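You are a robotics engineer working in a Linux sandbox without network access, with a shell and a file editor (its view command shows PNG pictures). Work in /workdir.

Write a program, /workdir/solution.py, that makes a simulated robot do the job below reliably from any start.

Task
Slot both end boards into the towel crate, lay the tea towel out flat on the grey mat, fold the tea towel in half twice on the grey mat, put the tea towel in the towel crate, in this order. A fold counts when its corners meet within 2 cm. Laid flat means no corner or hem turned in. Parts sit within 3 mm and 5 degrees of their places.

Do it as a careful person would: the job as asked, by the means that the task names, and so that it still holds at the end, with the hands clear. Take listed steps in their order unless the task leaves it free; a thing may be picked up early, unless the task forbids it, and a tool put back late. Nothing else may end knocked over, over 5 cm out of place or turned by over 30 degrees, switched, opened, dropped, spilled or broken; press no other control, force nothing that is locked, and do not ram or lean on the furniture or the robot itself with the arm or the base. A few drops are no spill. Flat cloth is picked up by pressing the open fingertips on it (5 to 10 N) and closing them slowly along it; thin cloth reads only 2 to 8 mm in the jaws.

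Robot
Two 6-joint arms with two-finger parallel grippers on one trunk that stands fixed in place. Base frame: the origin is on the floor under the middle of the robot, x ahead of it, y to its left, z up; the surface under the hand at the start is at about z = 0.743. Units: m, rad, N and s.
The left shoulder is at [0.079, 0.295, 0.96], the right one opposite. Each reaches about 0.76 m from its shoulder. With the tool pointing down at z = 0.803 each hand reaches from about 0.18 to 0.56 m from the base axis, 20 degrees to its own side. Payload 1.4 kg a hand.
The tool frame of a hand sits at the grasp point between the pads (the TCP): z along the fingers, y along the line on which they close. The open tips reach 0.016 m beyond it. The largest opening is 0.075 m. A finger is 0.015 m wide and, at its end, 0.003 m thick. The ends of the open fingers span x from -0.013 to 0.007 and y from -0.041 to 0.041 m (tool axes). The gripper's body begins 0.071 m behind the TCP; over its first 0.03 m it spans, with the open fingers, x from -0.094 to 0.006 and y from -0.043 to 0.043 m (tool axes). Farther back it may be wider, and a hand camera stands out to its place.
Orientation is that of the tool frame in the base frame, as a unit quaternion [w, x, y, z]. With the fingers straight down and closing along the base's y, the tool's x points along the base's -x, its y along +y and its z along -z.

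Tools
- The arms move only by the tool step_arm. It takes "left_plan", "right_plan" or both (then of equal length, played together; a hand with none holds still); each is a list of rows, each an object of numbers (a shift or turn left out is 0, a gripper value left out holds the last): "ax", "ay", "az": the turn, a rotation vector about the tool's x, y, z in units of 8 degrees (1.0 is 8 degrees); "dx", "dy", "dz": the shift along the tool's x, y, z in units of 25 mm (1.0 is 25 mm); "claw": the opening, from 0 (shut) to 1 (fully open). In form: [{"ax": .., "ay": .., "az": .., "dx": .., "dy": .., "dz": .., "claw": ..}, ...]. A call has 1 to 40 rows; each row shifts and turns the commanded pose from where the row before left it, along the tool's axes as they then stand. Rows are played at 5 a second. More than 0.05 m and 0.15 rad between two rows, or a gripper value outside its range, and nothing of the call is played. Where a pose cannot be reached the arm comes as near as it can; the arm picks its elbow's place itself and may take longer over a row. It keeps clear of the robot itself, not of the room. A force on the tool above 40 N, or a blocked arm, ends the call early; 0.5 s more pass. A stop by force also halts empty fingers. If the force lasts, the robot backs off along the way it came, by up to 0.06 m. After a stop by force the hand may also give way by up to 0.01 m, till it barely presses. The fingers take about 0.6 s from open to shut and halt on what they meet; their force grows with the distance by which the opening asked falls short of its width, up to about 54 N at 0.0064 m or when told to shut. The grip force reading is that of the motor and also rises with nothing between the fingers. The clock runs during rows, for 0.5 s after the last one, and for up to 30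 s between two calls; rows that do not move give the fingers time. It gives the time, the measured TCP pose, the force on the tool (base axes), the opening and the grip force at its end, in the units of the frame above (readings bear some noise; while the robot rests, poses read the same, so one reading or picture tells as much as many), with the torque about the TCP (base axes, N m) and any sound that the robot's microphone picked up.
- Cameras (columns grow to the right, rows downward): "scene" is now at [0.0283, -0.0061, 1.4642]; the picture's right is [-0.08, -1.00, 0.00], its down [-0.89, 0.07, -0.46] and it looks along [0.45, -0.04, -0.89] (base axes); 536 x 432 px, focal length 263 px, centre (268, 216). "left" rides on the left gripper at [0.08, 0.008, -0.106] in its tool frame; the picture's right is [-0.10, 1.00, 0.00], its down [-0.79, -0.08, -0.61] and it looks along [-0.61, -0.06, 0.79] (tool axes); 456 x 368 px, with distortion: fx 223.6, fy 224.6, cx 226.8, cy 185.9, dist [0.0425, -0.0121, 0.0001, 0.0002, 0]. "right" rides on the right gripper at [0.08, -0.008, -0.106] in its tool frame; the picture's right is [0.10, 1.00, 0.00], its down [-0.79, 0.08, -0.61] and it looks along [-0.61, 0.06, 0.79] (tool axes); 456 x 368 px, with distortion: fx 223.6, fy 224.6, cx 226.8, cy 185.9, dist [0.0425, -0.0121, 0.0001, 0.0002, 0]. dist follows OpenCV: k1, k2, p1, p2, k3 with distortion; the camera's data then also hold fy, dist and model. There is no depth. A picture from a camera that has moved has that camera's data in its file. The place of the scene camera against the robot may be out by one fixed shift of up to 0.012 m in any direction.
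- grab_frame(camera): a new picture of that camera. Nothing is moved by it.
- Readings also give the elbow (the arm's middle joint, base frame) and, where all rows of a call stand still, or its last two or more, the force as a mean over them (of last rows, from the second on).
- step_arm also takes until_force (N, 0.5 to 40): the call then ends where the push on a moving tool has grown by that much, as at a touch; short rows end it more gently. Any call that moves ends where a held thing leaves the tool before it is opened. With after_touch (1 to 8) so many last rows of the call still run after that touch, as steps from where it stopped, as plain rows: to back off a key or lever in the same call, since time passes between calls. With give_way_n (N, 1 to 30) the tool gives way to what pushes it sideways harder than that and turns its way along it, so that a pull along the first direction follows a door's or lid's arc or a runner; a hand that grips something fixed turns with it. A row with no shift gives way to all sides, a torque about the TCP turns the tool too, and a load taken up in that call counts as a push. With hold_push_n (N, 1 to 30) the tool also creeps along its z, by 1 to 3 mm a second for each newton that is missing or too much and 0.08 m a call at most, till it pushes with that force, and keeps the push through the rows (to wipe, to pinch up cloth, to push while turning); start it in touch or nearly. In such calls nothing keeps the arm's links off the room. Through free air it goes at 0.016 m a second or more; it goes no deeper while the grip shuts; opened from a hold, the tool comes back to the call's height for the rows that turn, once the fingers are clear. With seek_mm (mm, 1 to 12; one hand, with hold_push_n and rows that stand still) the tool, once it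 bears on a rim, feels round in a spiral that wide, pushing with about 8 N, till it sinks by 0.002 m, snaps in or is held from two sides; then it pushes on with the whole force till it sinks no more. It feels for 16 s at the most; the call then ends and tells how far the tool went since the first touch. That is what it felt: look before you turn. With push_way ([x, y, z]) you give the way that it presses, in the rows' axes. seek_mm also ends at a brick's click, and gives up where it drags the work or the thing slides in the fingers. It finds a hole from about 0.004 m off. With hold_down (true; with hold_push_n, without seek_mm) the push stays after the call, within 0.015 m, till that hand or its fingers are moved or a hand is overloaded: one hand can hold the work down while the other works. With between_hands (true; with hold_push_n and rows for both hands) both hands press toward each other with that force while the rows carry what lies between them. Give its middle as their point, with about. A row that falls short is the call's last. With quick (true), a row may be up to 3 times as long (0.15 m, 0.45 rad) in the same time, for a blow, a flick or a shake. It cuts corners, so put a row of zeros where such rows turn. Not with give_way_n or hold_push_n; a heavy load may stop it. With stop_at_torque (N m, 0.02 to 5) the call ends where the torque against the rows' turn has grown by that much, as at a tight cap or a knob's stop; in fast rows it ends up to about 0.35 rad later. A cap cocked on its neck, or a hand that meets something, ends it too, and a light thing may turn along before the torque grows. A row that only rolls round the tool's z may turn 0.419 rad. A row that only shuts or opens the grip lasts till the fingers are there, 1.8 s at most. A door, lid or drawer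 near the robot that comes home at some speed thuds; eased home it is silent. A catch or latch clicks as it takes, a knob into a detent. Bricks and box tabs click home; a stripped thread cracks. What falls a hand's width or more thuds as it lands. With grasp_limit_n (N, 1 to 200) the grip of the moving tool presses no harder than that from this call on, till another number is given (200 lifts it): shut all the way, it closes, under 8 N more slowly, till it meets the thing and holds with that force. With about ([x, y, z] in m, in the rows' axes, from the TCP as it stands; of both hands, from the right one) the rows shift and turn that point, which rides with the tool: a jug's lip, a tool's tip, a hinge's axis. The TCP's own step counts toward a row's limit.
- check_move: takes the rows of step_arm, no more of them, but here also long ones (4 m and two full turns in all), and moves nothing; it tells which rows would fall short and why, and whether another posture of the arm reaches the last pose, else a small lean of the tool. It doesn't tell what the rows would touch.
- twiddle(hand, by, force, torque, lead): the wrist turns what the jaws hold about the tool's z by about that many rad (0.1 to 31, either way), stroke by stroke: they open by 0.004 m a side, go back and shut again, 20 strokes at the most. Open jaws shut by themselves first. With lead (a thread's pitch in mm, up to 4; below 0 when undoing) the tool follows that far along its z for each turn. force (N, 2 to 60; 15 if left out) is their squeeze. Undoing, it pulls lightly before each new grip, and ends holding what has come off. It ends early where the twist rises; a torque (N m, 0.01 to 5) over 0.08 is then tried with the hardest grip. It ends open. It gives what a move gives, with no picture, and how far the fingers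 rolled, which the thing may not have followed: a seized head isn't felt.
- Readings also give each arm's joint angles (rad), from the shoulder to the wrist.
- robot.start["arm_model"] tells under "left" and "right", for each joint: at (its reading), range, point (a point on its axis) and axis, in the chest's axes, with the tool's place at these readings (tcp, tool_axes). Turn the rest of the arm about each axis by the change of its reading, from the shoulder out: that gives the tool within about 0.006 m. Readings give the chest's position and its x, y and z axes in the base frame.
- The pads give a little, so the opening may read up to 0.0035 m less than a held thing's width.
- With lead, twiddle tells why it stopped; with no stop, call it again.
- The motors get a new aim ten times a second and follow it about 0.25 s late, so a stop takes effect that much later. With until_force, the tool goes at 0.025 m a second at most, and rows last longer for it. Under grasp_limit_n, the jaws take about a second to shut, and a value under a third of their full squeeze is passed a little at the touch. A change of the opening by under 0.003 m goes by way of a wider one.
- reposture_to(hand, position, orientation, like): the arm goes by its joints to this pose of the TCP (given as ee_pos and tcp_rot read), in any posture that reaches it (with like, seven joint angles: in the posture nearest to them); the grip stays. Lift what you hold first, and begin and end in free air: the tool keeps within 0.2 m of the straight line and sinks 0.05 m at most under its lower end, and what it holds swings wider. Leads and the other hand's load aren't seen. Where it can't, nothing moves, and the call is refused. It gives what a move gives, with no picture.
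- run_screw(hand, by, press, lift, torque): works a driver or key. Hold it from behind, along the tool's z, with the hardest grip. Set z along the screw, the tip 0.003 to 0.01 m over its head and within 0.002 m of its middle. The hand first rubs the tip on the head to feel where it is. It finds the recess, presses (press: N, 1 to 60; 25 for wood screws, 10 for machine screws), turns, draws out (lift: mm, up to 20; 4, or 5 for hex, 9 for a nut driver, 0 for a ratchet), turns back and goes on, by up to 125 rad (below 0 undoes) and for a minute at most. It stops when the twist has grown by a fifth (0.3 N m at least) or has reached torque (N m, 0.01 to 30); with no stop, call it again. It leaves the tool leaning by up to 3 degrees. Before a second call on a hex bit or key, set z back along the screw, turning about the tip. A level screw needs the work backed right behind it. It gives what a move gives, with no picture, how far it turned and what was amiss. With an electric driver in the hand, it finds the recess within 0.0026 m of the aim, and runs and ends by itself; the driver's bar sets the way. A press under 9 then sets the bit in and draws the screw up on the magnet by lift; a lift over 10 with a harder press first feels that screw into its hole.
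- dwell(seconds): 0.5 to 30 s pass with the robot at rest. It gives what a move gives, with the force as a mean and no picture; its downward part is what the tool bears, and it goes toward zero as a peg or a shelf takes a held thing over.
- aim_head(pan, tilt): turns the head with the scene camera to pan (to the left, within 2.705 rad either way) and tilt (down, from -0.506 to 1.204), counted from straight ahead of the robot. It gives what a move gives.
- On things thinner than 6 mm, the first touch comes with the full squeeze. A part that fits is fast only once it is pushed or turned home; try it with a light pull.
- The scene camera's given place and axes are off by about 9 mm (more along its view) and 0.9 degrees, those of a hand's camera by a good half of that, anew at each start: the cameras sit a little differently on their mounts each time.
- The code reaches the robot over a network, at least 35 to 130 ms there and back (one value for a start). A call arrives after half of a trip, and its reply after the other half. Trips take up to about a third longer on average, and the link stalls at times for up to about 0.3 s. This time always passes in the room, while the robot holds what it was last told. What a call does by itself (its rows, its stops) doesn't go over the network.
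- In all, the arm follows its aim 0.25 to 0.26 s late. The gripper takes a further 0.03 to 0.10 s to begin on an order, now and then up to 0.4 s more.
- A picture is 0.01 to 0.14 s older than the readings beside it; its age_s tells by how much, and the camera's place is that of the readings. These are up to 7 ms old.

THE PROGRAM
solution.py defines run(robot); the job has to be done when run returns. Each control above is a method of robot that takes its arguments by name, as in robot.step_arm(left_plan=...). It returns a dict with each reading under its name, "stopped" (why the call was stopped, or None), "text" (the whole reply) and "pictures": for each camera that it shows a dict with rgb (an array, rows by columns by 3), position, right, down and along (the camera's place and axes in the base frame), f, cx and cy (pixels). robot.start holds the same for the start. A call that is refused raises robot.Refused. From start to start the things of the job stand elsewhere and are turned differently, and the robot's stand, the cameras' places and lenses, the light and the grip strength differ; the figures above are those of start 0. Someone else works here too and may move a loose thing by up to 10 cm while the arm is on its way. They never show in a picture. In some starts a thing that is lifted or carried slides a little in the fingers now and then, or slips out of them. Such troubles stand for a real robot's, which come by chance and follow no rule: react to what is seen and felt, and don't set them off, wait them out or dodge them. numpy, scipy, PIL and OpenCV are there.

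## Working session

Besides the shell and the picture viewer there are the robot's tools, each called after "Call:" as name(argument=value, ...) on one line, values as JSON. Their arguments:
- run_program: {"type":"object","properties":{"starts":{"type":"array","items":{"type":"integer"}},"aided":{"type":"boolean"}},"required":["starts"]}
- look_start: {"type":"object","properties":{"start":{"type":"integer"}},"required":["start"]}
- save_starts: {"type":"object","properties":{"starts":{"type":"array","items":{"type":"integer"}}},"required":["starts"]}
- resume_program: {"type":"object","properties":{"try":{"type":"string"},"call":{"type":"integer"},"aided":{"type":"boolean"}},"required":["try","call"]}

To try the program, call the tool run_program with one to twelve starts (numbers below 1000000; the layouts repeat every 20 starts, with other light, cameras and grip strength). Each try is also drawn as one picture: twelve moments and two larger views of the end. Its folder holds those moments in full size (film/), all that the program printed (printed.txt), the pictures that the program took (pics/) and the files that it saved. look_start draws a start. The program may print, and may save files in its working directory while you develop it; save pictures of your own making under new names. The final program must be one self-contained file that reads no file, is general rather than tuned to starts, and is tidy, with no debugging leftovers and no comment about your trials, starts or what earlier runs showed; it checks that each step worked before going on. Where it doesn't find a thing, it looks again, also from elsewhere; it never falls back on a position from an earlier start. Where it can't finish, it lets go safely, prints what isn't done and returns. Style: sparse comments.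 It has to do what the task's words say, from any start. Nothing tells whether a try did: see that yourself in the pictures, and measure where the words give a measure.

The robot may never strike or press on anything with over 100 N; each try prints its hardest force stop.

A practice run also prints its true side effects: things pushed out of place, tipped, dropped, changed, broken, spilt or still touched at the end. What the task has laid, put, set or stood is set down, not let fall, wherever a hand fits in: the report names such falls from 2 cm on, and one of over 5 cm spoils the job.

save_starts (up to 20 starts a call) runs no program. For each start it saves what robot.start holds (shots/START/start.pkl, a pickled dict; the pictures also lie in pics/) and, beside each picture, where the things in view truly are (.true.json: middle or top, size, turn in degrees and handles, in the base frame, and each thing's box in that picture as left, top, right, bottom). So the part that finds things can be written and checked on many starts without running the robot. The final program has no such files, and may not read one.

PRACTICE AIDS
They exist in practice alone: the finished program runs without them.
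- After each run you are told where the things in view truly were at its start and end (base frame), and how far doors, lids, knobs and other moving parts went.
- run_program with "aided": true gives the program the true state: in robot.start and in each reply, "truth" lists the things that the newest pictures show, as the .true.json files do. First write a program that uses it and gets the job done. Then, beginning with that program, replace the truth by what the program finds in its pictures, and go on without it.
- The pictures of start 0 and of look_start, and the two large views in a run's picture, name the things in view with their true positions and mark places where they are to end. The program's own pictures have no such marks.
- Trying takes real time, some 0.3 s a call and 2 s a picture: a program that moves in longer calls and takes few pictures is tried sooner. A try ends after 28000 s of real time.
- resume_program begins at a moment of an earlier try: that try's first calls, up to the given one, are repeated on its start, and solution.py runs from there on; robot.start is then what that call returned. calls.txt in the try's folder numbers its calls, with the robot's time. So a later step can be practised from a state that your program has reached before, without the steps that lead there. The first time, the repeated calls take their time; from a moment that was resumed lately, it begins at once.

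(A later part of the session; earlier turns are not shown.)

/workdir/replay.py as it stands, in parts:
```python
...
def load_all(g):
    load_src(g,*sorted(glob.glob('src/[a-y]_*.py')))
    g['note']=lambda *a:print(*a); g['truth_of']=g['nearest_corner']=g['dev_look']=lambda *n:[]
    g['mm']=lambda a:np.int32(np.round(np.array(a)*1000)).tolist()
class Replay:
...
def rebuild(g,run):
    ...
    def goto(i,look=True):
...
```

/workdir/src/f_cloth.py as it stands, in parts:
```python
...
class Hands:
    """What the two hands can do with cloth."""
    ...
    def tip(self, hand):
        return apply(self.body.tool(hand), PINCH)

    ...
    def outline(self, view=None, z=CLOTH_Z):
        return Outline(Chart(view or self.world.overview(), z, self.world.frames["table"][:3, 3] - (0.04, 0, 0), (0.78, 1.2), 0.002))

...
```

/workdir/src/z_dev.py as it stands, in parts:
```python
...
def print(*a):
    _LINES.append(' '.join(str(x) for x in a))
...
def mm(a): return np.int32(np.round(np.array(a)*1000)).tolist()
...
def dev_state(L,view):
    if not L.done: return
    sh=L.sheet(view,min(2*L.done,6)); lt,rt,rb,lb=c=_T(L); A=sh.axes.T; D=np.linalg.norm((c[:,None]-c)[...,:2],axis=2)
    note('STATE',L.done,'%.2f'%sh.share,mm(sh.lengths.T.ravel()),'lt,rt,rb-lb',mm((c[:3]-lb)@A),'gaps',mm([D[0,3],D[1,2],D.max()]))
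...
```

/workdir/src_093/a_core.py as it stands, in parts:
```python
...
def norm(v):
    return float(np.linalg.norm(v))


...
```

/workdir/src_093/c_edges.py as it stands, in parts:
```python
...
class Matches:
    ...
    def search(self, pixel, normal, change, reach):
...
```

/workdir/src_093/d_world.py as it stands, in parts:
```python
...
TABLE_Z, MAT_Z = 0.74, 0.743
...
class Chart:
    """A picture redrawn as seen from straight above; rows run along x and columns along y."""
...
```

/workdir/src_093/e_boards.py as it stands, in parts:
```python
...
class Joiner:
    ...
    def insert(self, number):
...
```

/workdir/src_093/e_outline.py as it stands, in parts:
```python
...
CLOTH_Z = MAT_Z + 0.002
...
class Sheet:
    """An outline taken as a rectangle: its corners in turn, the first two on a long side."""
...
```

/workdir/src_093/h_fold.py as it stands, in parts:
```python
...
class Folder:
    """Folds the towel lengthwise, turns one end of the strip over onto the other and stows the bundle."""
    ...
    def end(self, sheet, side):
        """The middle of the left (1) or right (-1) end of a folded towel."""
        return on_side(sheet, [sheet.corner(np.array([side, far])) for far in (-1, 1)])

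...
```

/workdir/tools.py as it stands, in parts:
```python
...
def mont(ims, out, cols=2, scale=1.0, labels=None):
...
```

Call:
run_program(starts=[136,137,138,139,140,141,142,143,144,145,146,147], aided=true)

```text
start 136: the program ran to its end; ended at 791 s after 407 calls; force stops 0; side effects: none; picture: runs/098_start136/film.png
truly, at the start (base frame, m): end board middle [0.285, 0.325, 0.778], turned -110.0 degrees; end board middle [0.332, 0.309, 0.778], turned -110.0 degrees; tea towel middle [0.498, 0.309, 0.759], its own corners [[0.451, 0.386, 0.741], [0.403, 0.274, 0.741], [0.595, 0.3, 0.741], [0.554, 0.376, 0.741]], 24% lying open; grey mat top [0.445, -0.07, 0.743], turned -90.0 degrees; towel crate top [0.405, -0.465, 0.748], turned -90.0 degrees; board rest middle [0.309, 0.317, 0.75], turned -110.0 degrees; towel crate middle [0.405, -0.465, 0.77], turned -90.0 degrees
truly, at the end (base frame, m): end board middle [0.24, -0.464, 0.781], turned 90.0 degrees; end board middle [0.57, -0.465, 0.781], turned -90.0 degrees; tea towel middle [0.429, -0.063, 0.745], its own corners [[0.539, -0.267, 0.744], [0.538, -0.267, 0.746], [0.462, 0.165, 0.745], [0.459, 0.166, 0.744]], 51% lying open; grey mat top [0.445, -0.07, 0.743], turned -90.0 degrees; towel crate top [0.405, -0.465, 0.748], turned -90.0 degrees; towel crate middle [0.405, -0.465, 0.77], turned -90.0 degrees; board rest middle [0.304, 0.318, 0.75], turned -110.0 degrees
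Not done: fold it once; fold it twice; put it in the crate
! END 791 spread 440 seated [True, True]
wall 1500 cpu 67

start 137: the program ran to its end; ended at 730 s after 358 calls; force stops 0; side effects: none; picture: runs/098_start137/film.png
truly, at the start (base frame, m): end board middle [0.269, 0.319, 0.778], turned -80.0 degrees; end board middle [0.318, 0.328, 0.778], turned -80.0 degrees; tea towel middle [0.498, 0.309, 0.759], its own corners [[0.451, 0.386, 0.741], [0.403, 0.274, 0.741], [0.595, 0.3, 0.741], [0.554, 0.376, 0.741]], 24% lying open; grey mat top [0.445, -0.07, 0.743], turned -90.0 degrees; towel crate top [0.405, -0.465, 0.748], turned -90.0 degrees; board rest middle [0.294, 0.323, 0.75], turned -80.0 degrees
truly, at the end (base frame, m): end board middle [0.24, -0.465, 0.781], turned 90.0 degrees; end board middle [0.57, -0.466, 0.781], turned -90.0 degrees; tea towel middle [0.401, -0.476, 0.753], its own corners [[0.472, -0.369, 0.752], [0.467, -0.366, 0.749], [0.473, -0.374, 0.759], [0.476, -0.373, 0.758]], 25% lying open; grey mat top [0.445, -0.07, 0.743], turned -90.0 degrees; towel crate top [0.405, -0.465, 0.748], turned -90.0 degrees; towel crate middle [0.405, -0.465, 0.77], turned -90.0 degrees; board rest middle [0.294, 0.323, 0.75], turned -79.0 degrees
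Done.
CRASH Traceback (most recent call last):
  File "solution.py", line 2300, in run
    try: _run(SPY)
         ~~~~^^^^^
  File "solution.py", line 2274, in run
    dev_end(world, joiner)
    ~~~~~~~^^^^^^^^^^^^^^^
  File "solution.py", line 2358, in dev_end
    parts=J.find(); c=towel_truth(w)[0]; D=np.linalg.norm((c[:,None]-c)[...,:2],axis=2)
  File "solution.py", line 1063, in find
    world.find_crate(view)
    ~~~~~~~~~~~~~~~~^^^^^^
  File "solution.py", line 836, in find_crate
    raise Failed("the crate is not to be seen")
<run_path>.Failed: the crate is not to be seen

wall 1446 cpu 60

start 138: the program ran to its end; ended at 841 s after 416 calls; force stops 0; side effects: none; picture: runs/098_start138/film.png
truly, at the start (base frame, m): end board middle [0.217, 0.347, 0.778], turned -95.0 degrees; end board middle [0.267, 0.343, 0.778], turned -95.0 degrees; tea towel middle [0.498, 0.309, 0.759], its own corners [[0.451, 0.386, 0.741], [0.403, 0.274, 0.741], [0.595, 0.3, 0.741], [0.554, 0.376, 0.741]], 24% lying open; grey mat top [0.445, -0.07, 0.743], turned -90.0 degrees; towel crate top [0.405, -0.465, 0.748], turned -90.0 degrees; board rest middle [0.242, 0.345, 0.75], turned -95.0 degrees
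truly, at the end (base frame, m): end board middle [0.239, -0.464, 0.781], turned 90.0 degrees; end board middle [0.57, -0.466, 0.781], turned -90.0 degrees; tea towel middle [0.414, -0.465, 0.753], its own corners [[0.493, -0.372, 0.756], [0.487, -0.358, 0.751], [0.497, -0.364, 0.75], [0.495, -0.361, 0.749]], 25% lying open; grey mat top [0.445, -0.07, 0.743], turned -90.0 degrees; towel crate top [0.405, -0.465, 0.748], turned -90.0 degrees; board rest middle [0.24, 0.345, 0.75], turned -95.0 degrees; towel crate middle [0.405, -0.465, 0.77], turned -90.0 degrees
Not done: put it in the crate
CRASH Traceback (most recent call last):
  File "solution.py", line 2300, in run
    try: _run(SPY)
         ~~~~^^^^^
  File "solution.py", line 2274, in run
    dev_end(world, joiner)
    ~~~~~~~^^^^^^^^^^^^^^^
  File "solution.py", line 2358, in dev_end
    parts=J.find(); c=towel_truth(w)[0]; D=np.linalg.norm((c[:,None]-c)[...,:2],axis=2)
  File "solution.py", line 1063, in find
    world.find_crate(view)
    ~~~~~~~~~~~~~~~~^^^^^^
  File "solution.py", line 836, in find_crate
    raise Failed("the crate is not to be seen")
<run_path>.Failed: the crate is not to be seen

wall 1596 cpu 61

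start 139: the program ran to its end; ended at 609 s after 319 calls; force stops 3, the hardest at 40 N; side effects: none; picture: runs/098_start139/film.png
truly, at the start (base frame, m): end board middle [0.251, 0.337, 0.778], turned -95.0 degrees; end board middle [0.301, 0.332, 0.778], turned -95.0 degrees; tea towel middle [0.498, 0.309, 0.759], its own corners [[0.451, 0.386, 0.741], [0.403, 0.274, 0.741], [0.595, 0.3, 0.741], [0.554, 0.376, 0.741]], 24% lying open; grey mat top [0.445, -0.07, 0.743], turned -90.0 degrees; towel crate top [0.405, -0.465, 0.748], turned -90.0 degrees; board rest middle [0.276, 0.335, 0.75], turned -95.0 degrees; towel crate middle [0.405, -0.465, 0.77], turned -90.0 degrees
truly, at the end (base frame, m): end board middle [0.24, -0.464, 0.781], turned 90.0 degrees; end board middle [0.57, -0.466, 0.781], turned -90.0 degrees; tea towel middle [0.402, -0.474, 0.752], its own corners [[0.487, -0.381, 0.759], [0.491, -0.379, 0.751], [0.487, -0.384, 0.75], [0.487, -0.377, 0.749]], 25% lying open; grey mat top [0.445, -0.07, 0.743], turned -90.0 degrees; towel crate top [0.405, -0.465, 0.748], turned -90.0 degrees; board rest middle [0.273, 0.335, 0.75], turned -94.0 degrees; towel crate middle [0.405, -0.465, 0.77], turned -90.0 degrees
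Done.
CRASH Traceback (most recent call last):
  File "solution.py", line 2300, in run
    try: _run(SPY)
         ~~~~^^^^^
  File "solution.py", line 2274, in run
    dev_end(world, joiner)
    ~~~~~~~^^^^^^^^^^^^^^^
  File "solution.py", line 2358, in dev_end
    parts=J.find(); c=towel_truth(w)[0]; D=np.linalg.norm((c[:,None]-c)[...,:2],axis=2)
  File "solution.py", line 1063, in find
    world.find_crate(view)
    ~~~~~~~~~~~~~~~~^^^^^^
  File "solution.py", line 836, in find_crate
    raise Failed("the crate is not to be seen")
<run_path>.Failed: the crate is not to be seen

wall 1145 cpu 50

start 140: the program ran to its end; ended at 778 s after 397 calls; force stops 0; side effects: none; picture: runs/098_start140/film.png
truly, at the start (base frame, m): end board middle [0.254, 0.306, 0.778], turned -67.0 degrees; end board middle [0.3, 0.326, 0.778], turned -67.0 degrees; tea towel middle [0.498, 0.309, 0.759], its own corners [[0.451, 0.386, 0.741], [0.403, 0.274, 0.741], [0.595, 0.3, 0.741], [0.554, 0.376, 0.741]], 24% lying open; grey mat top [0.445, -0.07, 0.743], turned -90.0 degrees; towel crate top [0.405, -0.465, 0.748], turned -90.0 degrees; board rest middle [0.277, 0.316, 0.75], turned -67.0 degrees
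truly, at the end (base frame, m): end board middle [0.239, -0.465, 0.781], turned 90.0 degrees; end board middle [0.569, -0.466, 0.781], turned -90.0 degrees; tea towel middle [0.402, -0.454, 0.753], its own corners [[0.475, -0.348, 0.762], [0.473, -0.348, 0.76], [0.481, -0.351, 0.76], [0.476, -0.357, 0.757]], 25% lying open; grey mat top [0.445, -0.07, 0.743], turned -90.0 degrees; towel crate top [0.404, -0.465, 0.748], turned -90.0 degrees; towel crate middle [0.404, -0.465, 0.77], turned -90.0 degrees; board rest middle [0.277, 0.316, 0.75], turned -67.0 degrees
Done.
CRASH Traceback (most recent call last):
  File "solution.py", line 2300, in run
    try: _run(SPY)
         ~~~~^^^^^
  File "solution.py", line 2274, in run
    dev_end(world, joiner)
    ~~~~~~~^^^^^^^^^^^^^^^
  File "solution.py", line 2358, in dev_end
    parts=J.find(); c=towel_truth(w)[0]; D=np.linalg.norm((c[:,None]-c)[...,:2],axis=2)
  File "solution.py", line 1063, in find
    world.find_crate(view)
    ~~~~~~~~~~~~~~~~^^^^^^
  File "solution.py", line 836, in find_crate
    raise Failed("the crate is not to be seen")
<run_path>.Failed: the crate is not to be seen

wall 1471 cpu 59

start 141: the program ran to its end; ended at 815 s after 416 calls; force stops 0; side effects: none; picture: runs/098_start141/film.png
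truly, at the start (base frame, m): end board middle [0.223, 0.329, 0.778], turned -82.0 degrees; end board middle [0.273, 0.336, 0.778], turned -82.0 degrees; tea towel middle [0.498, 0.309, 0.759], its own corners [[0.451, 0.386, 0.741], [0.403, 0.274, 0.741], [0.595, 0.3, 0.741], [0.554, 0.376, 0.741]], 24% lying open; grey mat top [0.445, -0.07, 0.743], turned -90.0 degrees; towel crate top [0.405, -0.465, 0.748], turned -90.0 degrees; board rest middle [0.248, 0.332, 0.75], turned -82.0 degrees
truly, at the end (base frame, m): end board middle [0.24, -0.464, 0.781], turned 90.0 degrees; end board middle [0.57, -0.465, 0.781], turned -90.0 degrees; tea towel middle [0.418, -0.073, 0.745], its own corners [[0.285, -0.299, 0.757], [0.577, -0.266, 0.744], [0.558, 0.157, 0.744], [0.248, 0.131, 0.744]], 95% lying open; grey mat top [0.445, -0.07, 0.743], turned -90.0 degrees; towel crate top [0.405, -0.465, 0.748], turned -90.0 degrees; towel crate middle [0.405, -0.465, 0.77], turned -90.0 degrees; board rest middle [0.247, 0.332, 0.75], turned -82.0 degrees
Not done: lay the towel out flat; fold it once; fold it twice; put it in the crate
! END 815 spread 531 seated [True, True]
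wall 1711 cpu 65

start 142: the program ran to its end; ended at 791 s after 396 calls; force stops 0; side effects: none; picture: runs/098_start142/film.png
truly, at the start (base frame, m): end board middle [0.265, 0.355, 0.778], turned -102.0 degrees; end board middle [0.314, 0.344, 0.778], turned -102.0 degrees; tea towel middle [0.498, 0.309, 0.759], its own corners [[0.451, 0.386, 0.741], [0.403, 0.274, 0.741], [0.595, 0.3, 0.741], [0.554, 0.376, 0.741]], 24% lying open; grey mat top [0.445, -0.07, 0.743], turned -90.0 degrees; towel crate top [0.405, -0.465, 0.748], turned -90.0 degrees; board rest middle [0.29, 0.35, 0.75], turned -102.0 degrees
truly, at the end (base frame, m): end board middle [0.24, -0.465, 0.781], turned 90.0 degrees; end board middle [0.57, -0.466, 0.781], turned -90.0 degrees; tea towel middle [0.41, -0.034, 0.746], its own corners [[0.279, -0.235, 0.749], [0.584, -0.213, 0.757], [0.519, 0.207, 0.741], [0.213, 0.137, 0.744]], 93% lying open; grey mat top [0.445, -0.07, 0.743], turned -90.0 degrees; towel crate top [0.405, -0.465, 0.748], turned -90.0 degrees; board rest middle [0.288, 0.35, 0.75], turned -102.0 degrees; towel crate middle [0.405, -0.465, 0.77], turned -90.0 degrees
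Not done: lay the towel out flat; fold it once; fold it twice; put it in the crate
! END 791 spread 510 seated [True, True]
wall 1533 cpu 71

start 143: the program ran to its end; ended at 626 s after 321 calls; force stops 1, the hardest at 40 N; side effects: none; picture: runs/098_start143/film.png
truly, at the start (base frame, m): end board middle [0.29, 0.353, 0.778], turned -81.0 degrees; end board middle [0.339, 0.36, 0.778], turned -81.0 degrees; tea towel middle [0.498, 0.309, 0.759], its own corners [[0.451, 0.386, 0.741], [0.403, 0.274, 0.741], [0.595, 0.3, 0.741], [0.554, 0.376, 0.741]], 24% lying open; grey mat top [0.445, -0.07, 0.743], turned -90.0 degrees; towel crate top [0.405, -0.465, 0.748], turned -90.0 degrees; board rest middle [0.315, 0.357, 0.75], turned -81.0 degrees
truly, at the end (base frame, m): end board middle [0.24, -0.465, 0.781], turned 90.0 degrees; end board middle [0.57, -0.466, 0.781], turned -90.0 degrees; tea towel middle [0.408, -0.47, 0.752], its own corners [[0.481, -0.361, 0.753], [0.478, -0.364, 0.75], [0.482, -0.37, 0.763], [0.48, -0.364, 0.765]], 26% lying open; grey mat top [0.445, -0.07, 0.743], turned -90.0 degrees; towel crate top [0.405, -0.465, 0.748], turned -90.0 degrees; towel crate middle [0.405, -0.465, 0.77], turned -90.0 degrees; board rest middle [0.314, 0.356, 0.75], turned -80.0 degrees
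Done.
! END 626 spread 9 seated [True, True]
wall 1153 cpu 54

start 144: the program ran to its end; ended at 790 s after 407 calls; force stops 0; side effects: none; picture: runs/098_start144/film.png
truly, at the start (base frame, m): end board middle [0.297, 0.355, 0.778], turned -92.0 degrees; end board middle [0.347, 0.353, 0.778], turned -92.0 degrees; tea towel middle [0.498, 0.309, 0.759], its own corners [[0.451, 0.386, 0.741], [0.403, 0.274, 0.741], [0.595, 0.3, 0.741], [0.554, 0.376, 0.741]], 24% lying open; grey mat top [0.445, -0.07, 0.743], turned -90.0 degrees; towel crate top [0.405, -0.465, 0.748], turned -90.0 degrees; board rest middle [0.322, 0.354, 0.75], turned -92.0 degrees
truly, at the end (base frame, m): end board middle [0.24, -0.465, 0.781], turned 90.0 degrees; end board middle [0.57, -0.466, 0.781], turned -90.0 degrees; tea towel middle [0.408, 0.043, 0.747], its own corners [[0.459, 0.161, 0.752], [0.448, 0.155, 0.764], [0.461, 0.16, 0.744], [0.465, 0.161, 0.747]], 26% lying open; grey mat top [0.445, -0.07, 0.743], turned -90.0 degrees; towel crate top [0.405, -0.465, 0.748], turned -90.0 degrees; towel crate middle [0.405, -0.465, 0.77], turned -90.0 degrees; board rest middle [0.321, 0.354, 0.75], turned -92.0 degrees
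Not done: fold it twice; put it in the crate
! END 790 spread 18 seated [True, True]
wall 1547 cpu 62

start 145: the program ran to its end; ended at 803 s after 385 calls; force stops 0; side effects: none; picture: runs/098_start145/film.png
truly, at the start (base frame, m): end board middle [0.237, 0.328, 0.778], turned -96.0 degrees; end board middle [0.287, 0.323, 0.778], turned -96.0 degrees; tea towel middle [0.498, 0.309, 0.759], its own corners [[0.451, 0.386, 0.741], [0.403, 0.274, 0.741], [0.595, 0.3, 0.741], [0.554, 0.376, 0.741]], 24% lying open; grey mat top [0.445, -0.07, 0.743], turned -90.0 degrees; towel crate top [0.405, -0.465, 0.748], turned -90.0 degrees; board rest middle [0.262, 0.326, 0.75], turned -96.0 degrees; towel crate middle [0.405, -0.465, 0.77], turned -90.0 degrees
truly, at the end (base frame, m): end board middle [0.24, -0.465, 0.781], turned 90.0 degrees; end board middle [0.57, -0.466, 0.781], turned -90.0 degrees; tea towel middle [0.441, -0.058, 0.745], its own corners [[0.29, -0.281, 0.748], [0.605, -0.271, 0.744], [0.59, 0.166, 0.745], [0.274, 0.153, 0.749]], 100% lying open; grey mat top [0.445, -0.07, 0.743], turned -90.0 degrees; towel crate top [0.405, -0.465, 0.748], turned -90.0 degrees; towel crate middle [0.405, -0.465, 0.77], turned -90.0 degrees; board rest middle [0.261, 0.326, 0.75], turned -95.0 degrees
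Not done: lay the towel out flat; fold it once; fold it twice; put it in the crate
! END 802 spread 538 seated [True, True]
wall 1562 cpu 66

start 146: the program ran to its end; ended at 768 s after 401 calls; force stops 0; side effects: none; picture: runs/098_start146/film.png
truly, at the start (base frame, m): end board middle [0.275, 0.32, 0.778], turned -83.0 degrees; end board middle [0.324, 0.327, 0.778], turned -83.0 degrees; tea towel middle [0.498, 0.309, 0.759], its own corners [[0.451, 0.386, 0.741], [0.403, 0.274, 0.741], [0.595, 0.3, 0.741], [0.554, 0.376, 0.741]], 24% lying open; grey mat top [0.445, -0.07, 0.743], turned -90.0 degrees; towel crate top [0.405, -0.465, 0.748], turned -90.0 degrees; board rest middle [0.3, 0.324, 0.75], turned -83.0 degrees; towel crate middle [0.405, -0.465, 0.77], turned -90.0 degrees
truly, at the end (base frame, m): end board middle [0.24, -0.464, 0.781], turned 90.0 degrees; end board middle [0.57, -0.466, 0.781], turned -90.0 degrees; tea towel middle [0.402, -0.462, 0.754], its own corners [[0.489, -0.359, 0.752], [0.489, -0.36, 0.755], [0.48, -0.359, 0.756], [0.435, -0.36, 0.766]], 26% lying open; grey mat top [0.445, -0.07, 0.743], turned -90.0 degrees; towel crate top [0.405, -0.465, 0.748], turned -90.0 degrees; towel crate middle [0.405, -0.465, 0.77], turned -90.0 degrees; board rest middle [0.296, 0.323, 0.75], turned -83.0 degrees
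Done.
! END 768 spread 54 seated [True, True]
wall 1479 cpu 67

start 147: the program ran to its end; ended at 813 s after 412 calls; force stops 2, the hardest at 40 N; side effects: none; picture: runs/098_start147/film.png
truly, at the start (base frame, m): end board middle [0.298, 0.356, 0.778], turned -84.0 degrees; end board middle [0.348, 0.361, 0.778], turned -84.0 degrees; tea towel middle [0.498, 0.309, 0.759], its own corners [[0.451, 0.386, 0.741], [0.403, 0.274, 0.741], [0.595, 0.3, 0.741], [0.554, 0.376, 0.741]], 24% lying open; grey mat top [0.445, -0.07, 0.743], turned -90.0 degrees; towel crate top [0.405, -0.465, 0.748], turned -90.0 degrees; board rest middle [0.323, 0.358, 0.75], turned -84.0 degrees; towel crate middle [0.405, -0.465, 0.77], turned -90.0 degrees
truly, at the end (base frame, m): end board middle [0.239, -0.464, 0.781], turned 90.0 degrees; end board middle [0.57, -0.466, 0.781], turned -90.0 degrees; tea towel middle [0.413, -0.061, 0.744], its own corners [[0.566, -0.284, 0.744], [0.254, -0.276, 0.748], [0.26, 0.158, 0.744], [0.574, 0.153, 0.744]], 98% lying open; grey mat top [0.445, -0.07, 0.743], turned -90.0 degrees; towel crate top [0.405, -0.465, 0.748], turned -90.0 degrees; towel crate middle [0.405, -0.465, 0.77], turned -90.0 degrees; board rest middle [0.319, 0.358, 0.75], turned -84.0 degrees
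Not done: lay the towel out flat; fold it once; fold it twice; put it in the crate
! END 813 spread 538 seated [True, True]
wall 1566 cpu 66
```

```bash
cd /workdir && sed -i "s/flat='isflat True' in ls\[k+1\]+ls\[min(k+2,len(ls)-1)\]/flat=bool(re.search('isflat True|FLAT',ls[k+1]+ls[min(k+2,len(ls)-1)]))/" tmp/t88.py && python3 tmp/t88.py 098 i | head -12; grep -E "failed|CRASH|DONE" runs/098_*/out.txt | cut -c15-130
```

```text
136 BOARDS189 23(119) 52(143) 86(181) A105(200) T105*(218) FLAT402 UNDO543 36(314) 89(353) A103(372) T105*(391) FLAT754
137 BOARDS180 22(103) 58(128) 42(153) 31(177) 87(215) A101(234) A103*(252) FLAT510 DONE727
138 BOARDS187 23(115) 55(139) 87(176) A105(195) T106*(213) FLAT401 OPEN437 68(240) A101(261) T106*(279) FLAT550 OPEN588 66(310) A104*(329) FLAT673
139 BOARDS190 24(114) 59(138) 81(175) F F 103(195) T106*(213) FLAT410 F DONE606
140 F BOARDS256 23(152) 32(178) 74(215) A103(234) T107*(250) FLAT467 OPEN524 75(284) A106*(308) FLAT616 DONE775
141 BOARDS183 23(111) 42(138) 84(178) A103(197) T106*(213) FLAT399 UNDO518 38(299) 39(322) 72(361) A93(381) T102(397)
142 BOARDS176 23(103) 52(133) 82(170) A104(187) T106*(205) FLAT396 UNDO543 F 28(286) 33(310) 43(334) 53(359)
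143 BOARDS174 22(104) 31(128) 86(166) A103*(185) FLAT348 OPEN384 71(219) A103*(237) FLAT464 F DONE623
144 BOARDS178 23(107) 56(132) 86(169) A105(188) T106*(206) FLAT391 DONE541 UNDO544 59(313) 87(351) A104*(369) FLAT709
145 BOARDS177 23(105) 56(130) 41(154) 85(192) A104(211) T105*(229) FLAT448 OPEN486 69(263) A97(280) T100(298) A101*(314) FLAT641 OPEN683 68(350) A103(367)
146 BOARDS195 23(121) 54(145) 42(170) 87(208) A101(227) T94(246) A93(265) T103(284) A103*(303) FLAT586 DONE765
147 BOARDS187 23(117) 51(141) 81(178) F 104(197) T100(218) A104*(236) FLAT446 UNDO588 30(330) 52(353) 89(392) F
137/out.txt:[356 727s] DONE 11 15
137/out.txt:CRASH Traceback (most recent call last):
138/out.txt:CRASH Traceback (most recent call last):
139/out.txt:[190 362s] failed stopped in row 1 (left hand): the force on the tool passed its limit at 40 N (the read
139/out.txt:[192 364s] failed again stopped in row 2 (left hand): the force on the tool passed its limit at 40 N (th
139/out.txt:[280 543s] failed stopped in row 4 (right hand): the force on the tool passed its limit at 40 N (the rea
139/out.txt:[317 606s] DONE 7 11
139/out.txt:CRASH Traceback (most recent call last):
140/out.txt:[80 124s] failed the first board does not find its slots
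140/out.txt:[395 775s] DONE 9 10
140/out.txt:CRASH Traceback (most recent call last):
142/out.txt:[282 546s] failed the towel is no longer where it was seen
143/out.txt:[256 511s] failed stopped in row 3 (right hand): the force on the tool passed its limit at 40 N (the rea
143/out.txt:[319 623s] DONE 9 15
144/out.txt:[288 541s] DONE 24 27
146/out.txt:[399 765s] DONE 54 56
147/out.txt:[193 354s] failed stopped in row 1 (left hand): the force on the tool passed its limit at 40 N (the read
147/out.txt:[408 805s] failed stopped in row 1 (left hand): the force on the tool passed its limit at 40 N (the readTraceback (most recent call last):
  File "/workdir/tmp/t88.py", line 25, in <module>
    print('  ',k,*['%s: n%d %.3f d%d f%d |'%(v,len(T),np.mean([r['after']['share'] for r in T]),np.median([r['after']['dent'] for r in T]),sum(r['after']['flat'] for r in T)) for v in sorted({r['V'][k] for r in S}) for T in [[r for r in S if r['V'][k]==v]]])
                                                                                                                                                                                                ~~~~~~^^^
KeyError: 'inset'
```

```bash
cd /workdir && for r in runs/098_*; do echo "== ${r: -3}"; grep -E "^\[[0-9]+ [0-9]+s\] (strip|bundle . 0|stroke|UNDO|OPEN|DONE|failed)" $r/out.txt | sed 's/, / /g; s/ [0-9]*s\]/]/; s/bundle //; s/lt,rt,rb/T/; s/stroke \(.\)[a-z]* \[[^]]*\]/  k\1/; s/ \[[-0-9. ]*\.[-0-9. ]*\]$//' | cut -c1-128; done
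```

```text
== 136
[234] strip true [1 -4] seen [3 5] 0.97 B 158 q 0.9 | true [-1 1] seen [3 4] 0.97 B 164 q 0.8 |
[257] 2 0 top [44 -14] 0.94 out [42 -9] err [-2 -4] T [[-1 4] [41 0] [43 -8]] spread 45 45
[262]   kl [33 -59] [30 -61 -1] 79
[265] 2 0 top [15 10] 0.94 out [14 3] err [30 2] T [[-4 5] [14 8] [-17 11]] spread 31 32
[270]   kl [-28 -5] [-27 -8 0] 40
[273] 2 0 top [26 -9] 0.89 out [24 -17] err [34 1] T [[-3 3] [24 -10] [-10 -8]] spread 35 36
[277]   kl [27 -33] [25 -33 0] 50
[280] 2 0 top [17 -2] 0.96 out [13 -10] err [65 -10] T [[-4 4] [13 -4] [-51 10]] spread 66 67
[285]   kl [-10 7] [-9 6 0] 27
[288] 2 0 top [18 -4] 0.96 out [15 -11] err [41 -6] T [[-3 3] [17 -5] [-26 4]] spread 43 44
[289] UNDO
== 137
[269] strip true [-18 -20] seen [-1 3] 0.98 B 155 q 0.9 | true [-1 -2] seen [-1 4] 0.98 B 159 q 0.9 |
[291] 2 0 top [26 -17] 0.95 out [21 -16] err [2 2] T [[17 21] [23 20] [34 4]] spread 35 37
[296]   kl [35 -27] [36 -25 -1] 56
[299] 2 0 top [-10 12] 0.96 out [4 -5] err [3 0] T [[18 20] [0 40] [0 35]] spread 40 41
[304]   kl [-11 5] [-12 7 0] 27
[307] 2 0 top [0 3] 0.97 out [-1 8] err [2 0] T [[17 20] [8 31] [9 26]] spread 32 33
[331] 3 0 top [-1 -6] 0.91 out [0 0] err [2 -7] T [[-4 6] [-10 17] [-8 13]] spread 20 23
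[337]   kr [-9 -7] [-8 -9 0] 30
[340] 3 0 top [2 -11] 0.90 out [0 0] err [4 -7] T [[-3 5] [-8 11] [-8 7]] spread 14 17
[345]   kr [11 -2] [11 0 0] 28
[348] 3 0 top [0 -6] 0.90 out [0 0] err [3 -7] T [[-3 6] [-8 18] [-10 18]] spread 21 23
[353]   kr [-13 -4] [-11 -6 1] 31
[356] 3 0 top [-1 -7] 0.91 out [0 0] err [1 -6] T [[-3 5] [-7 9] [-8 6]] spread 11 15
[356] DONE 11 15
== 138
[228] strip true [-4 -3] seen [4 8] 0.96 B 164 q 0.9 | true [3 -8] seen [2 9] 0.96 B 161 q 0.8 |
[228] OPEN STRIP
[294] strip true [7 -11] seen [3 8] 0.97 B 159 q 0.6 | true [-6 0] seen [-1 10] 0.97 B 165 q 0.7 |
[294] OPEN STRIP
[344] strip true [-3 -5] seen [4 7] 0.97 B 162 q 0.8 | true [2 -2] seen [2 7] 0.96 B 160 q 0.9 |
[366] 2 0 top [23 -13] 0.97 out [20 -16] err [0 1] T [[4 4] [20 -11] [23 -12]] spread 26 26
[371]   kl [29 -27] [30 -28 0] 52
[374] 2 0 top [-10 10] 0.95 out [6 -3] err [-1 -3] T [[3 5] [7 1] [-9 15]] spread 21 22
[379]   kl [-9 5] [-9 6 0] 24
[382] 2 0 top [-2 6] 0.97 out [12 -8] err [0 1] T [[3 5] [12 -4] [-2 8]] spread 19 19
[386]   kl [-2 -4] [-3 -5 0] 13
[389] 2 0 top [-3 6] 0.97 out [12 -10] err [0 1] T [[3 5] [11 -3] [-3 7]] spread 17 17
[393]   kl [0 -3] [-1 -4 0] 11
[396] 2 0 top [-3 6] 0.97 out [9 -5] err [-1 0] T [[3 5] [11 -3] [-3 8]] spread 18 18
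== 139
[190] failed stopped in row 1 (left hand): the force on the tool passed its limit at 40 N (the readings are from after the stop)
[192] failed again stopped in row 2 (left hand): the force on the tool passed its limit at 40 N (the readings are from after the
[230] strip true [6 1] seen [5 4] 0.96 B 160 q 0.8 | true [1 0] seen [2 6] 0.97 B 163 q 0.7 |
[251] 2 0 top [16 8] 0.98 out [12 7] err [3 5] T [[-5 1] [11 3] [9 3]] spread 16 17
[255]   kl [-6 -24] [-7 -23 -1] 33
[258] 2 0 top [-1 8] 0.97 out [8 4] err [3 6] T [[-5 1] [8 3] [-8 1]] spread 16 19
[264]   kl [-14 -20] [-13 -23 -1] 41
[267] 2 0 top [3 -10] 0.97 out [13 -13] err [1 6] T [[-5 0] [11 -11] [-3 -16]] spread 19 20
[272]   kl [18 -5] [18 -6 0] 31
[275] 2 0 top [-9 9] 0.97 out [5 -1] err [1 7] T [[-7 3] [0 5] [-14 2]] spread 15 18
[280] failed stopped in row 4 (right hand): the force on the tool passed its limit at 40 N (the readings are from after the stop
[285] 3 0 top [-13 9] 0.97 out [0 0] err [2 6] T [[-7 3] [0 5] [-14 2]] spread 15 18
[290]   kl [-12 11] [-10 11 -1] 28
[293] 3 0 top [-5 -2] 0.97 out [0 0] err [1 9] T [[-5 2] [3 4] [-4 -6]] spread 12 16
[317] 3 0 top [1 -4] 0.92 out [0 0] err [4 -2] T [[-7 1] [-2 4] [-4 0]] spread 7 11
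[317] DONE 7 11
== 140
[80] failed the first board does not find its slots
[266] strip true [0 -3] seen [2 8] 0.98 B 167 q 0.9 | true [1 -2] seen [4 8] 0.98 B 167 q 0.9 |
[266] OPEN STRIP
[325] strip true [-1 -3] seen [0 7] 0.98 B 163 q 0.8 | true [1 -1] seen [0 6] 0.98 B 162 q 0.9 |
[346] 2 0 top [-22 -7] 0.97 out [-3 4] err [-1 2] T [[2 4] [-15 -6] [-20 -7]] spread 24 25
[351]   kl [-2 24] [2 25 1] 37
[354] 2 0 top [-7 3] 0.98 out [-3 6] err [-1 2] T [[2 4] [-1 2] [-6 3]] spread 8 12
[378] 3 0 top [-31 -2] 0.90 out [0 0] err [0 -4] T [[-1 1] [-16 -2] [-29 4]] spread 29 29
[383]   kr [1 31] [5 30 0] 46
[386] 3 0 top [-9 -2] 0.91 out [0 0] err [-2 -4] T [[-1 1] [-11 -2] [-5 1]] spread 11 12
[392]   kr [1 19] [6 18 1] 40
[395] 3 0 top [-5 1] 0.91 out [0 0] err [0 -6] T [[0 2] [-9 3] [-3 8]] spread 9 10
[395] DONE 9 10
== 141
[229] strip true [-3 -2] seen [2 8] 0.97 B 161 q 0.9 | true [3 -2] seen [4 6] 0.96 B 164 q 0.9 |
[250] 2 0 top [-11 6] 0.95 out [0 -1] err [-3 5] T [[4 2] [10 -16] [-6 0]] spread 22 23
[275] UNDO
== 142
[220] strip true [-6 -2] seen [2 7] 0.97 B 163 q 0.9 | true [3 -10] seen [2 7] 0.96 B 158 q 0.8 |
[242] 2 0 top [26 -11] 0.94 out [23 -11] err [1 4] T [[4 3] [22 -6] [29 -15]] spread 33 35
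[246]   kl [25 -31] [24 -32 -1] 48
[249] 2 0 top [-8 9] 0.97 out [-6 5] err [2 4] T [[1 4] [-3 8] [-5 4]] spread 8 17
[253]   kl [-14 -15] [-16 -16 -1] 29
[256] 2 0 top [5 -12] 0.96 out [3 -10] err [1 5] T [[2 5] [10 -13] [9 -17]] spread 23 28
[280] UNDO
[282] failed the towel is no longer where it was seen
== 143
[201] OPEN STRIP
[252] strip true [-6 -7] seen [-1 5] 0.97 B 156 q 1.0 | true [8 -15] seen [-1 1] 0.97 B 155 q 0.6 |
[256] failed stopped in row 3 (right hand): the force on the tool passed its limit at 40 N (the readings are from after the stop
[260] strip true [-6 -7] seen [-1 5] 0.97 B 155 q 0.9 | true [7 -16] seen [0 -2] 0.96 B 154 q 0.6 |
[281] 2 0 top [16 -22] 0.94 out [13 0] err [-1 1] T [[7 7] [17 1] [22 -20]] spread 31 34
[286]   kl [27 -17] [28 -17 -1] 43
[289] 2 0 top [-6 4] 0.97 out [5 8] err [1 0] T [[8 7] [11 8] [-3 7]] spread 13 21
[311] 3 0 top [-18 -1] 0.90 out [0 0] err [3 -4] T [[3 3] [-2 2] [-17 4]] spread 20 20
[316]   kr [1 18] [3 16 1] 31
[319] 3 0 top [-8 -1] 0.90 out [0 0] err [2 -4] T [[3 3] [0 2] [-6 4]] spread 9 15
[319] DONE 9 15
== 144
[222] strip true [1 -4] seen [3 8] 0.98 B 160 q 0.9 | true [1 -1] seen [0 6] 0.97 B 165 q 0.9 |
[243] 2 0 top [-7 -4] 0.98 out [9 -10] err [0 -1] T [[-1 4] [7 -5] [-10 -3]] spread 17 17
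[247]   kl [8 4] [10 5 0] 17
[250] 2 0 top [-3 5] 0.97 out [7 -4] err [2 0] T [[-1 4] [6 -4] [-7 6]] spread 16 17
[272] 3 0 top [-37 12] 0.86 out [0 0] err [2 -11] T [[-1 0] [-4 -7] [-29 24]] spread 40 51
[277]   kr [-12 37] [-9 38 0] 54
[280] 3 0 top [4 -5] 0.85 out [0 0] err [9 -4] T [[-4 -7] [-5 -14] [-1 13]] spread 27 32
[285]   kr [-16 6] [-14 5 0] 34
[288] 3 0 top [-3 3] 0.84 out [0 0] err [11 -4] T [[-3 -8] [-5 -21] [-2 3]] spread 24 27
[288] DONE 24 27
[290] UNDO
[386] strip true [-1 -3] seen [0 5] 0.97 B 159 q 0.9 | true [-2 1] seen [-1 4] 0.98 B 160 q 0.9 |
== 145
[246] strip true [0 -4] seen [2 6] 0.97 B 163 q 0.9 | true [5 -2] seen [0 10] 0.97 B 165 q 0.5 |
[246] OPEN STRIP
[333] strip true [11 -4] seen [10 1] 0.96 B 161 q 0.5 | true [-3 -1] seen [1 5] 0.97 B 163 q 0.7 |
[333] OPEN STRIP
== 146
[319] strip true [-2 -1] seen [0 4] 0.96 B 156 q 0.9 | true [2 -21] seen [1 4] 0.94 B 156 q 0.8 |
[341] 2 0 top [-1 6] 0.97 out [0 1] err [-2 42] T [[3 3] [2 2] [3 -36]] spread 39 41
[364] 3 0 top [-8 0] 0.86 out [0 0] err [16 40] T [[-1 -1] [-8 -7] [-25 -38]] spread 46 46
[370]   kr [5 26] [8 28 1] 48
[373] 3 0 top [-1 3] 0.91 out [0 0] err [-2 36] T [[0 0] [0 -2] [0 -31]] spread 31 33
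[379]   kr [-19 -2] [-18 -7 0] 47
[382] 3 0 top [2 -6] 0.90 out [0 0] err [-2 43] T [[0 -3] [4 -15] [3 -50]] spread 50 52
[388]   kr [-16 -1] [-18 -7 1] 42
[391] 3 0 top [5 -14] 0.91 out [0 0] err [2 53] T [[0 -3] [6 -21] [3 -68]] spread 68 70
[396]   kr [14 -5] [14 -4 0] 36
[399] 3 0 top [1 -3] 0.91 out [0 0] err [0 53] T [[-1 0] [0 -9] [-2 -54]] spread 54 56
[399] DONE 54 56
== 147
[193] failed stopped in row 1 (left hand): the force on the tool passed its limit at 40 N (the readings are from after the stop)
[252] strip true [-5 -5] seen [2 4] 0.97 B 160 q 0.9 | true [3 -2] seen [2 4] 0.98 B 164 q 0.9 |
[273] 2 0 top [5 -23] 0.95 out [16 -28] err [3 2] T [[4 4] [21 -21] [5 -19]] spread 30 31
[278]   kl [39 -2] [39 -3 0] 51
[281] 2 0 top [-13 17] 0.92 out [2 11] err [3 1] T [[4 6] [6 15] [-13 20]] spread 24 31
[286]   kl [-26 24] [-28 24 0] 47
[289] 2 0 top [21 -8] 0.94 out [27 -16] err [5 -1] T [[5 6] [34 -8] [19 -3]] spread 34 35
[293]   kl [23 -31] [22 -32 0] 46
[296] 2 0 top [25 -4] 0.86 out [19 -12] err [44 -15] T [[4 6] [27 -4] [-16 16]] spread 47 51
[301]   kl [-27 -34] [-26 -36 -1] 56
[304] 2 0 top [-34 -19] 0.95 out [25 -31] err [-23 6] T [[4 5] [31 -23] [-9 -20]] spread 40 44
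[305] UNDO
[408] failed stopped in row 1 (left hand): the force on the tool passed its limit at 40 N (the readings are from after the stop)
```

```bash
cd /workdir && cat > tmp/t95.py <<'E'
import glob,re,sys,numpy as np
rows=[]
for run in sorted(sum((glob.glob('runs/%s_*'%a) for a in sys.argv[1:]),[])):
    if run.endswith('121'): continue
    g=[]; st=None
    for l in open(run+'/out.txt'):
        if ' STATE 1' in l: g=[]; st=l
        m=re.search(r'gather \[([-\d.]+), [-\d.]+, ([-\d.]+)\] behind (-?\d+) (\d+) ([\d.]+)',l)
        if m: g.append((float(m[1]),round(1000*float(m[2])),int(m[3]),float(m[5])))
        if ' STATE 2' in l and g:
            T=eval(re.search(r'lb (\[\[.*\]\])',l)[1])
            rows.append((T[2][0]+T[1][0],run[5:8]+'_'+run[-3:],l.split()[0],T[1],T[2],[x[2] for x in g],[x[1] for x in g],g[-1][3])); g=[]
for r in sorted(rows): print(*r[1:])
E
python3 tmp/t95.py 091 098 | tr -d ','; cat > tmp/t96.py <<'E'
from replay import *
import re
load_all(globals()); note=lambda *a:None
for run in sorted(glob.glob('runs/098_*')):
    run=run[5:]; txt=open('runs/'+run+'/out.txt').read(); L,b,w,goto=rebuild(globals(),run)
    for m in list(re.finditer(r'\[(\d+) \d+s\] FLAT',txt))[:1]:
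        i=int(m[1]); c=np.array([t for t in L[i][2]['truth'] if t['name']=='tea towel'][0]['own_corners'])
        sh=Sheet(Hands(w).outline(goto(i))); o=sh.outline; q=(o.points-sh.centre)@sh.axes.T; red=o.redness[o.mask]; red=red-red.mean()
        P=np.arange(.031,.037,.0001)
        print(run[-3:],np.round(1000*np.linalg.norm(c-np.roll(c,1,0),axis=1)),np.round(1000*sh.lengths.T.ravel()),[round(P[np.argmax([abs(red@np.exp(2j*np.pi/p*q[:,k])) for p in P])],4) for k in (0,1)])
E
./py tmp/t96.py; grep -h -A1 -E "look 1.0[3-9]" runs/098_*/out.txt | grep -v '^--' | sed 's/, / /g' | cut -c1-100 | grep -B1 -E "relay" | grep look | head -20; grep -h -B1 relay runs/098_*/out.txt | grep flaws | sed 's/, / /g'
```

```text
098_140 [345 [-15 -6] [-20 -7] [12 9 8 3 0 -4 -5 0 6 -1] [-15 -7 -1 5 9 13 13 9 9 8] 0.0069
091_122 [319 [-4 -10] [-4 -8] [12 9 7 6 0 -4 -4 0 -6 -5] [-15 -6 0 5 9 13 13 10 10 8] 0.0029
091_114 [383 [2 1] [-9 0] [12 9 6 0 -3 -2 -1 -2 -5] [-15 -7 -1 4 8 8 7 6 8] 0.0031
091_119 [240 [2 -3] [-7 2] [10 8 7 5 -1 -5 -4 1 -6 -9] [-15 -8 -2 2 6 10 10 7 8 8] 0.0032
098_144 [242 [7 -6] [-10 -3] [12 9 8 5 -1 -6 -6 2 -3 -6] [-15 -7 0 5 9 13 13 9 10 8] 0.0031
091_114 [238 [6 -3] [-2 -1] [12 9 8 1 -3 -2 3 -4 -5] [-15 -7 -1 5 9 9 7 9 8] 0.0028
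091_120 [347 [6 3] [-2 6] [12 9 8 2 -1 -7 -3 1 -4 -4] [-15 -7 0 5 9 13 13 11 12 8] 0.0032
098_141 [249 [10 -16] [-6 0] [13 10 7 1 1 -6 -7 -2 0 -8] [-15 -6 1 5 9 13 13 8 7 8] 0.0034
098_146 [340 [2 2] [3 -36] [11 9 8 7 6 0 -4 -6 1 4 -3] [-15 -8 -2 4 9 13 17 17 13 14 8] 0.0036
091_113 [471 [7 -6] [11 -4] [12 9 7 5 3 0 -5 -3 3 6 -3] [-15 -7 -1 4 8 12 16 16 14 16 8] 0.0034
098_139 [250 [11 3] [9 3] [12 9 8 7 4 -4 -6 3 5 -5] [-15 -7 -1 5 10 14 14 10 12 8] 0.0029
091_115 [286 [17 -9] [9 2] [12 9 6 2 -2 -7 0 6 2 -6] [-15 -7 0 4 8 12 12 13 17 8] 0.005
098_147 [272 [21 -21] [5 -19] [12 10 7 4 0 -4 -4 1 -2 -5] [-15 -6 0 5 9 13 13 11 11 8] 0.0032
091_122 [448 [19 0] [17 3] [12 9 8 6 6 0 -3 -2 3 5 -1] [-15 -7 0 5 9 13 17 17 16 18 8] 0.0026
098_143 [280 [17 1] [22 -20] [14 11 8 4 0 -5 -7 0 4 -2] [-15 -5 2 7 11 15 15 11 11 8] 0.0031
098_138 [365 [20 -10] [24 -12] [12 9 7 6 5 0 -6 -4 0 -8 -7] [-15 -6 0 5 9 13 17 17 15 14 8] 0.0035
091_116 [245 [21 -20] [24 -26] [12 9 8 6 2 -3 -2 5 7 -2] [-15 -6 0 6 10 14 14 13 17 8] 0.0038
091_118 [309 [28 -16] [20 -28] [11 9 7 4 -1 -5 -5 -4 -2 -8] [-15 -7 -1 4 8 12 12 8 5 8] 0.0028
098_142 [241 [22 -6] [29 -15] [11 9 8 6 2 -2 -7 -9 -3 -2 -6] [-15 -7 -1 4 9 13 17 17 11 8 8] 0.003
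098_137 [290 [23 20] [34 4] [12 9 8 6 5 0 -5 -6 2 3 -1] [-15 -7 -1 5 9 13 17 17 13 14 8] 0.003
098_136 [256 [41 0] [43 -7] [11 9 8 7 0 0 -1 -7 -8 -3 -9 -5] [-15 -7 -1 5 10 14 18 22 22 16 14 8] 0.0028
136 [437. 316. 438. 318.] [439. 442. 319. 324.] [np.float64(0.0339), np.float64(0.034)]
137 [438. 302. 430. 318.] [434. 439. 318. 307.] [np.float64(0.0338), np.float64(0.0341)]
138 [438. 315. 439. 318.] [440. 444. 324. 326.] [np.float64(0.0339), np.float64(0.0342)]
139 [437. 316. 433. 312.] [437. 441. 322. 320.] [np.float64(0.0339), np.float64(0.0342)]
140 [437. 318. 439. 316.] [439. 445. 322. 329.] [np.float64(0.034), np.float64(0.0342)]
141 [438. 316. 438. 317.] [439. 444. 320. 326.] [np.float64(0.0339), np.float64(0.034)]
142 [438. 316. 438. 317.] [440. 442. 324. 324.] [np.float64(0.0339), np.float64(0.0342)]
143 [438. 316. 439. 312.] [431. 436. 310. 300.] [np.float64(0.0339), np.float64(0.0339)]
144 [438. 316. 439. 317.] [440. 442. 322. 325.] [np.float64(0.0339), np.float64(0.0342)]
145 [438. 317. 435. 316.] [439. 438. 327. 322.] [np.float64(0.0339), np.float64(0.0341)]
146 [434. 311. 438. 312.] [434. 439. 317. 315.] [np.float64(0.0338), np.float64(0.0336)]
147 [433. 317. 436. 311.] [435. 439. 319. 318.] [np.float64(0.0339), np.float64(0.0338)]
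[234 431s] look 1.03 0.99 [0.4 0.8 0.9 0.5] [432 441 319 316] dent 18
[200 362s] flaws [(2 0.88) (3 0.94) (6 0.95) (4 0.97)]
[372 714s] flaws [(30 0.95) (7 0.94) (3 0.97) (4 0.96)]
[234 472s] flaws [(6 0.96) (1 0.97) (3 0.96) (14 0.97)]
[195 361s] flaws [(35 0.95) (9 0.94) (3 0.97) (3 0.97)]
[261 511s] flaws [(4 0.86) (10 0.96) (8 0.98) (3 0.98)]
[195 370s] flaws [(1 0.96) (3 0.81) (5 0.97) (3 0.97)]
[197 362s] flaws [(5 0.93) (4 0.84) (9 0.97) (6 0.95)]
[397 776s] flaws [(4 0.94) (38 0.95) (6 0.91) (6 0.98)]
[187 357s] flaws [(34 0.95) (10 0.94) (4 0.98) (3 0.97)]
[188 352s] flaws [(38 0.97) (7 0.96) (7 0.97) (6 0.96)]
[211 409s] flaws [(34 0.97) (7 0.93) (6 0.97) (3 0.96)]
[298 605s] flaws [(3 0.95) (12 0.97) (3 0.97) (5 0.96)]
[367 764s] flaws [(35 0.96) (6 0.93) (6 0.95) (1 0.97)]
[227 427s] flaws [(32 0.95) (2 0.92) (2 0.84) (6 0.97)]
[284 547s] flaws [(6 0.97) (2 0.85) (4 0.98) (4 0.98)]
[197 362s] flaws [(4 0.97) (4 0.96) (12 0.97) (1 0.95)]
[218 408s] flaws [(4 0.96) (2 0.96) (6 0.97) (4 0.97)]
```

```bash
cd /workdir && grep -n "TOWEL" src/*.py | cut -c1-150 | grep -v "^src/[ei]_" ; cat > tmp/t97.py <<'E'
from replay import *
import re
load_all(globals()); note=lambda *a:None
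ims=[];lab=[]
for run,i2 in (('098_start140',345),('098_start144',242),('098_start141',249),('098_start138',365),('098_start142',241),('098_start136',256)):
    txt=open('runs/'+run+'/out.txt').read(); L,b,w,goto=rebuild(globals(),run); H=Hands(w)
    i1=max(int(m[1]) for m in re.finditer(r'\[(\d+) \d+s\] strip',txt) if int(m[1])<i2); isc=max(int(m[1]) for m in re.finditer(r'\[(\d+) \d+s\] scooped',txt) if int(m[1])<i2)
    st=Sheet(H.outline(goto(i1),MAT_Z+.004)); hem=Folder(H).end(st,1).point; out=[]
    for i in range(isc+1,i2-1):
        b.state=L[i][2]; out.append((len(L[i][1]['right_plan']),mm((H.tip('right')-hem)@st.axes.T),mm(H.tip('right')[2]-MAT_Z)))
    print(run[-3:],np.round(st.axes[0],2),*out)
    for i in (i1,i2):
        ch=Chart(goto(i),CLOTH_Z+.004,st.centre,(.3,.5),.0012); ims.append(np.uint8(ch.rgb.clip(0,255))[::-1,::-1].copy()); lab.append(run[-3:]+':%d'%i)
    ims.insert(-1,L[isc][2]['pictures']['right']['rgb'][60:310,20:436].copy()); lab.insert(-1,'')
mont(ims,'tmp/v.png',3,.9,lab)
E
./py tmp/t97.py | tr -d ','
```

```text
src/d_world.py:14:TOWEL = np.array([0.438, 0.308])
src/f_cloth.py:297:            if lag > 0.011 or self.span() > norm(TOWEL):
src/g_spread.py:98:        hands.lay(goals, skimming(level(np.pi), TOWEL[1] - 0.03, 0.09, 0.04))
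src/g_spread.py:123:            if hand and outline.area < 0.75 * TOWEL.prod():
src/g_spread.py:158:        goals = conveying(holds, self.middle + (0, 0.005, 0) + way * (TOWEL[1] / 2 - V['drag']), np.pi / 2, hands.tauten(0.006) + 
140 [-0.2   0.98 -0.  ] (23 [-57 -4] 21) (40 [-35 44] 13) (9 [-12 60] 69)
144 [-0.19  0.98 -0.  ] (23 [-56 -7] 22) (40 [-44 31] 15) (10 [-15 58] 63)
141 [-0.19  0.98 -0.  ] (23 [-58 -7] 25) (40 [-26 60] 18) (8 [-20 61] 65)
138 [-0.16  0.99 -0.  ] (23 [-55 -6] 21) (40 [-37 44] 16) (9 [-16 58] 66)
142 [-0.18  0.98 -0.  ] (23 [-59 -8] 15) (40 [7 -72] 12) (15 [-14 59] 63)
136 [-0.18  0.98 -0.  ] (23 [-58 -6] 22) (40 [-36 42] 16) (9 [-14 56] 66)
```

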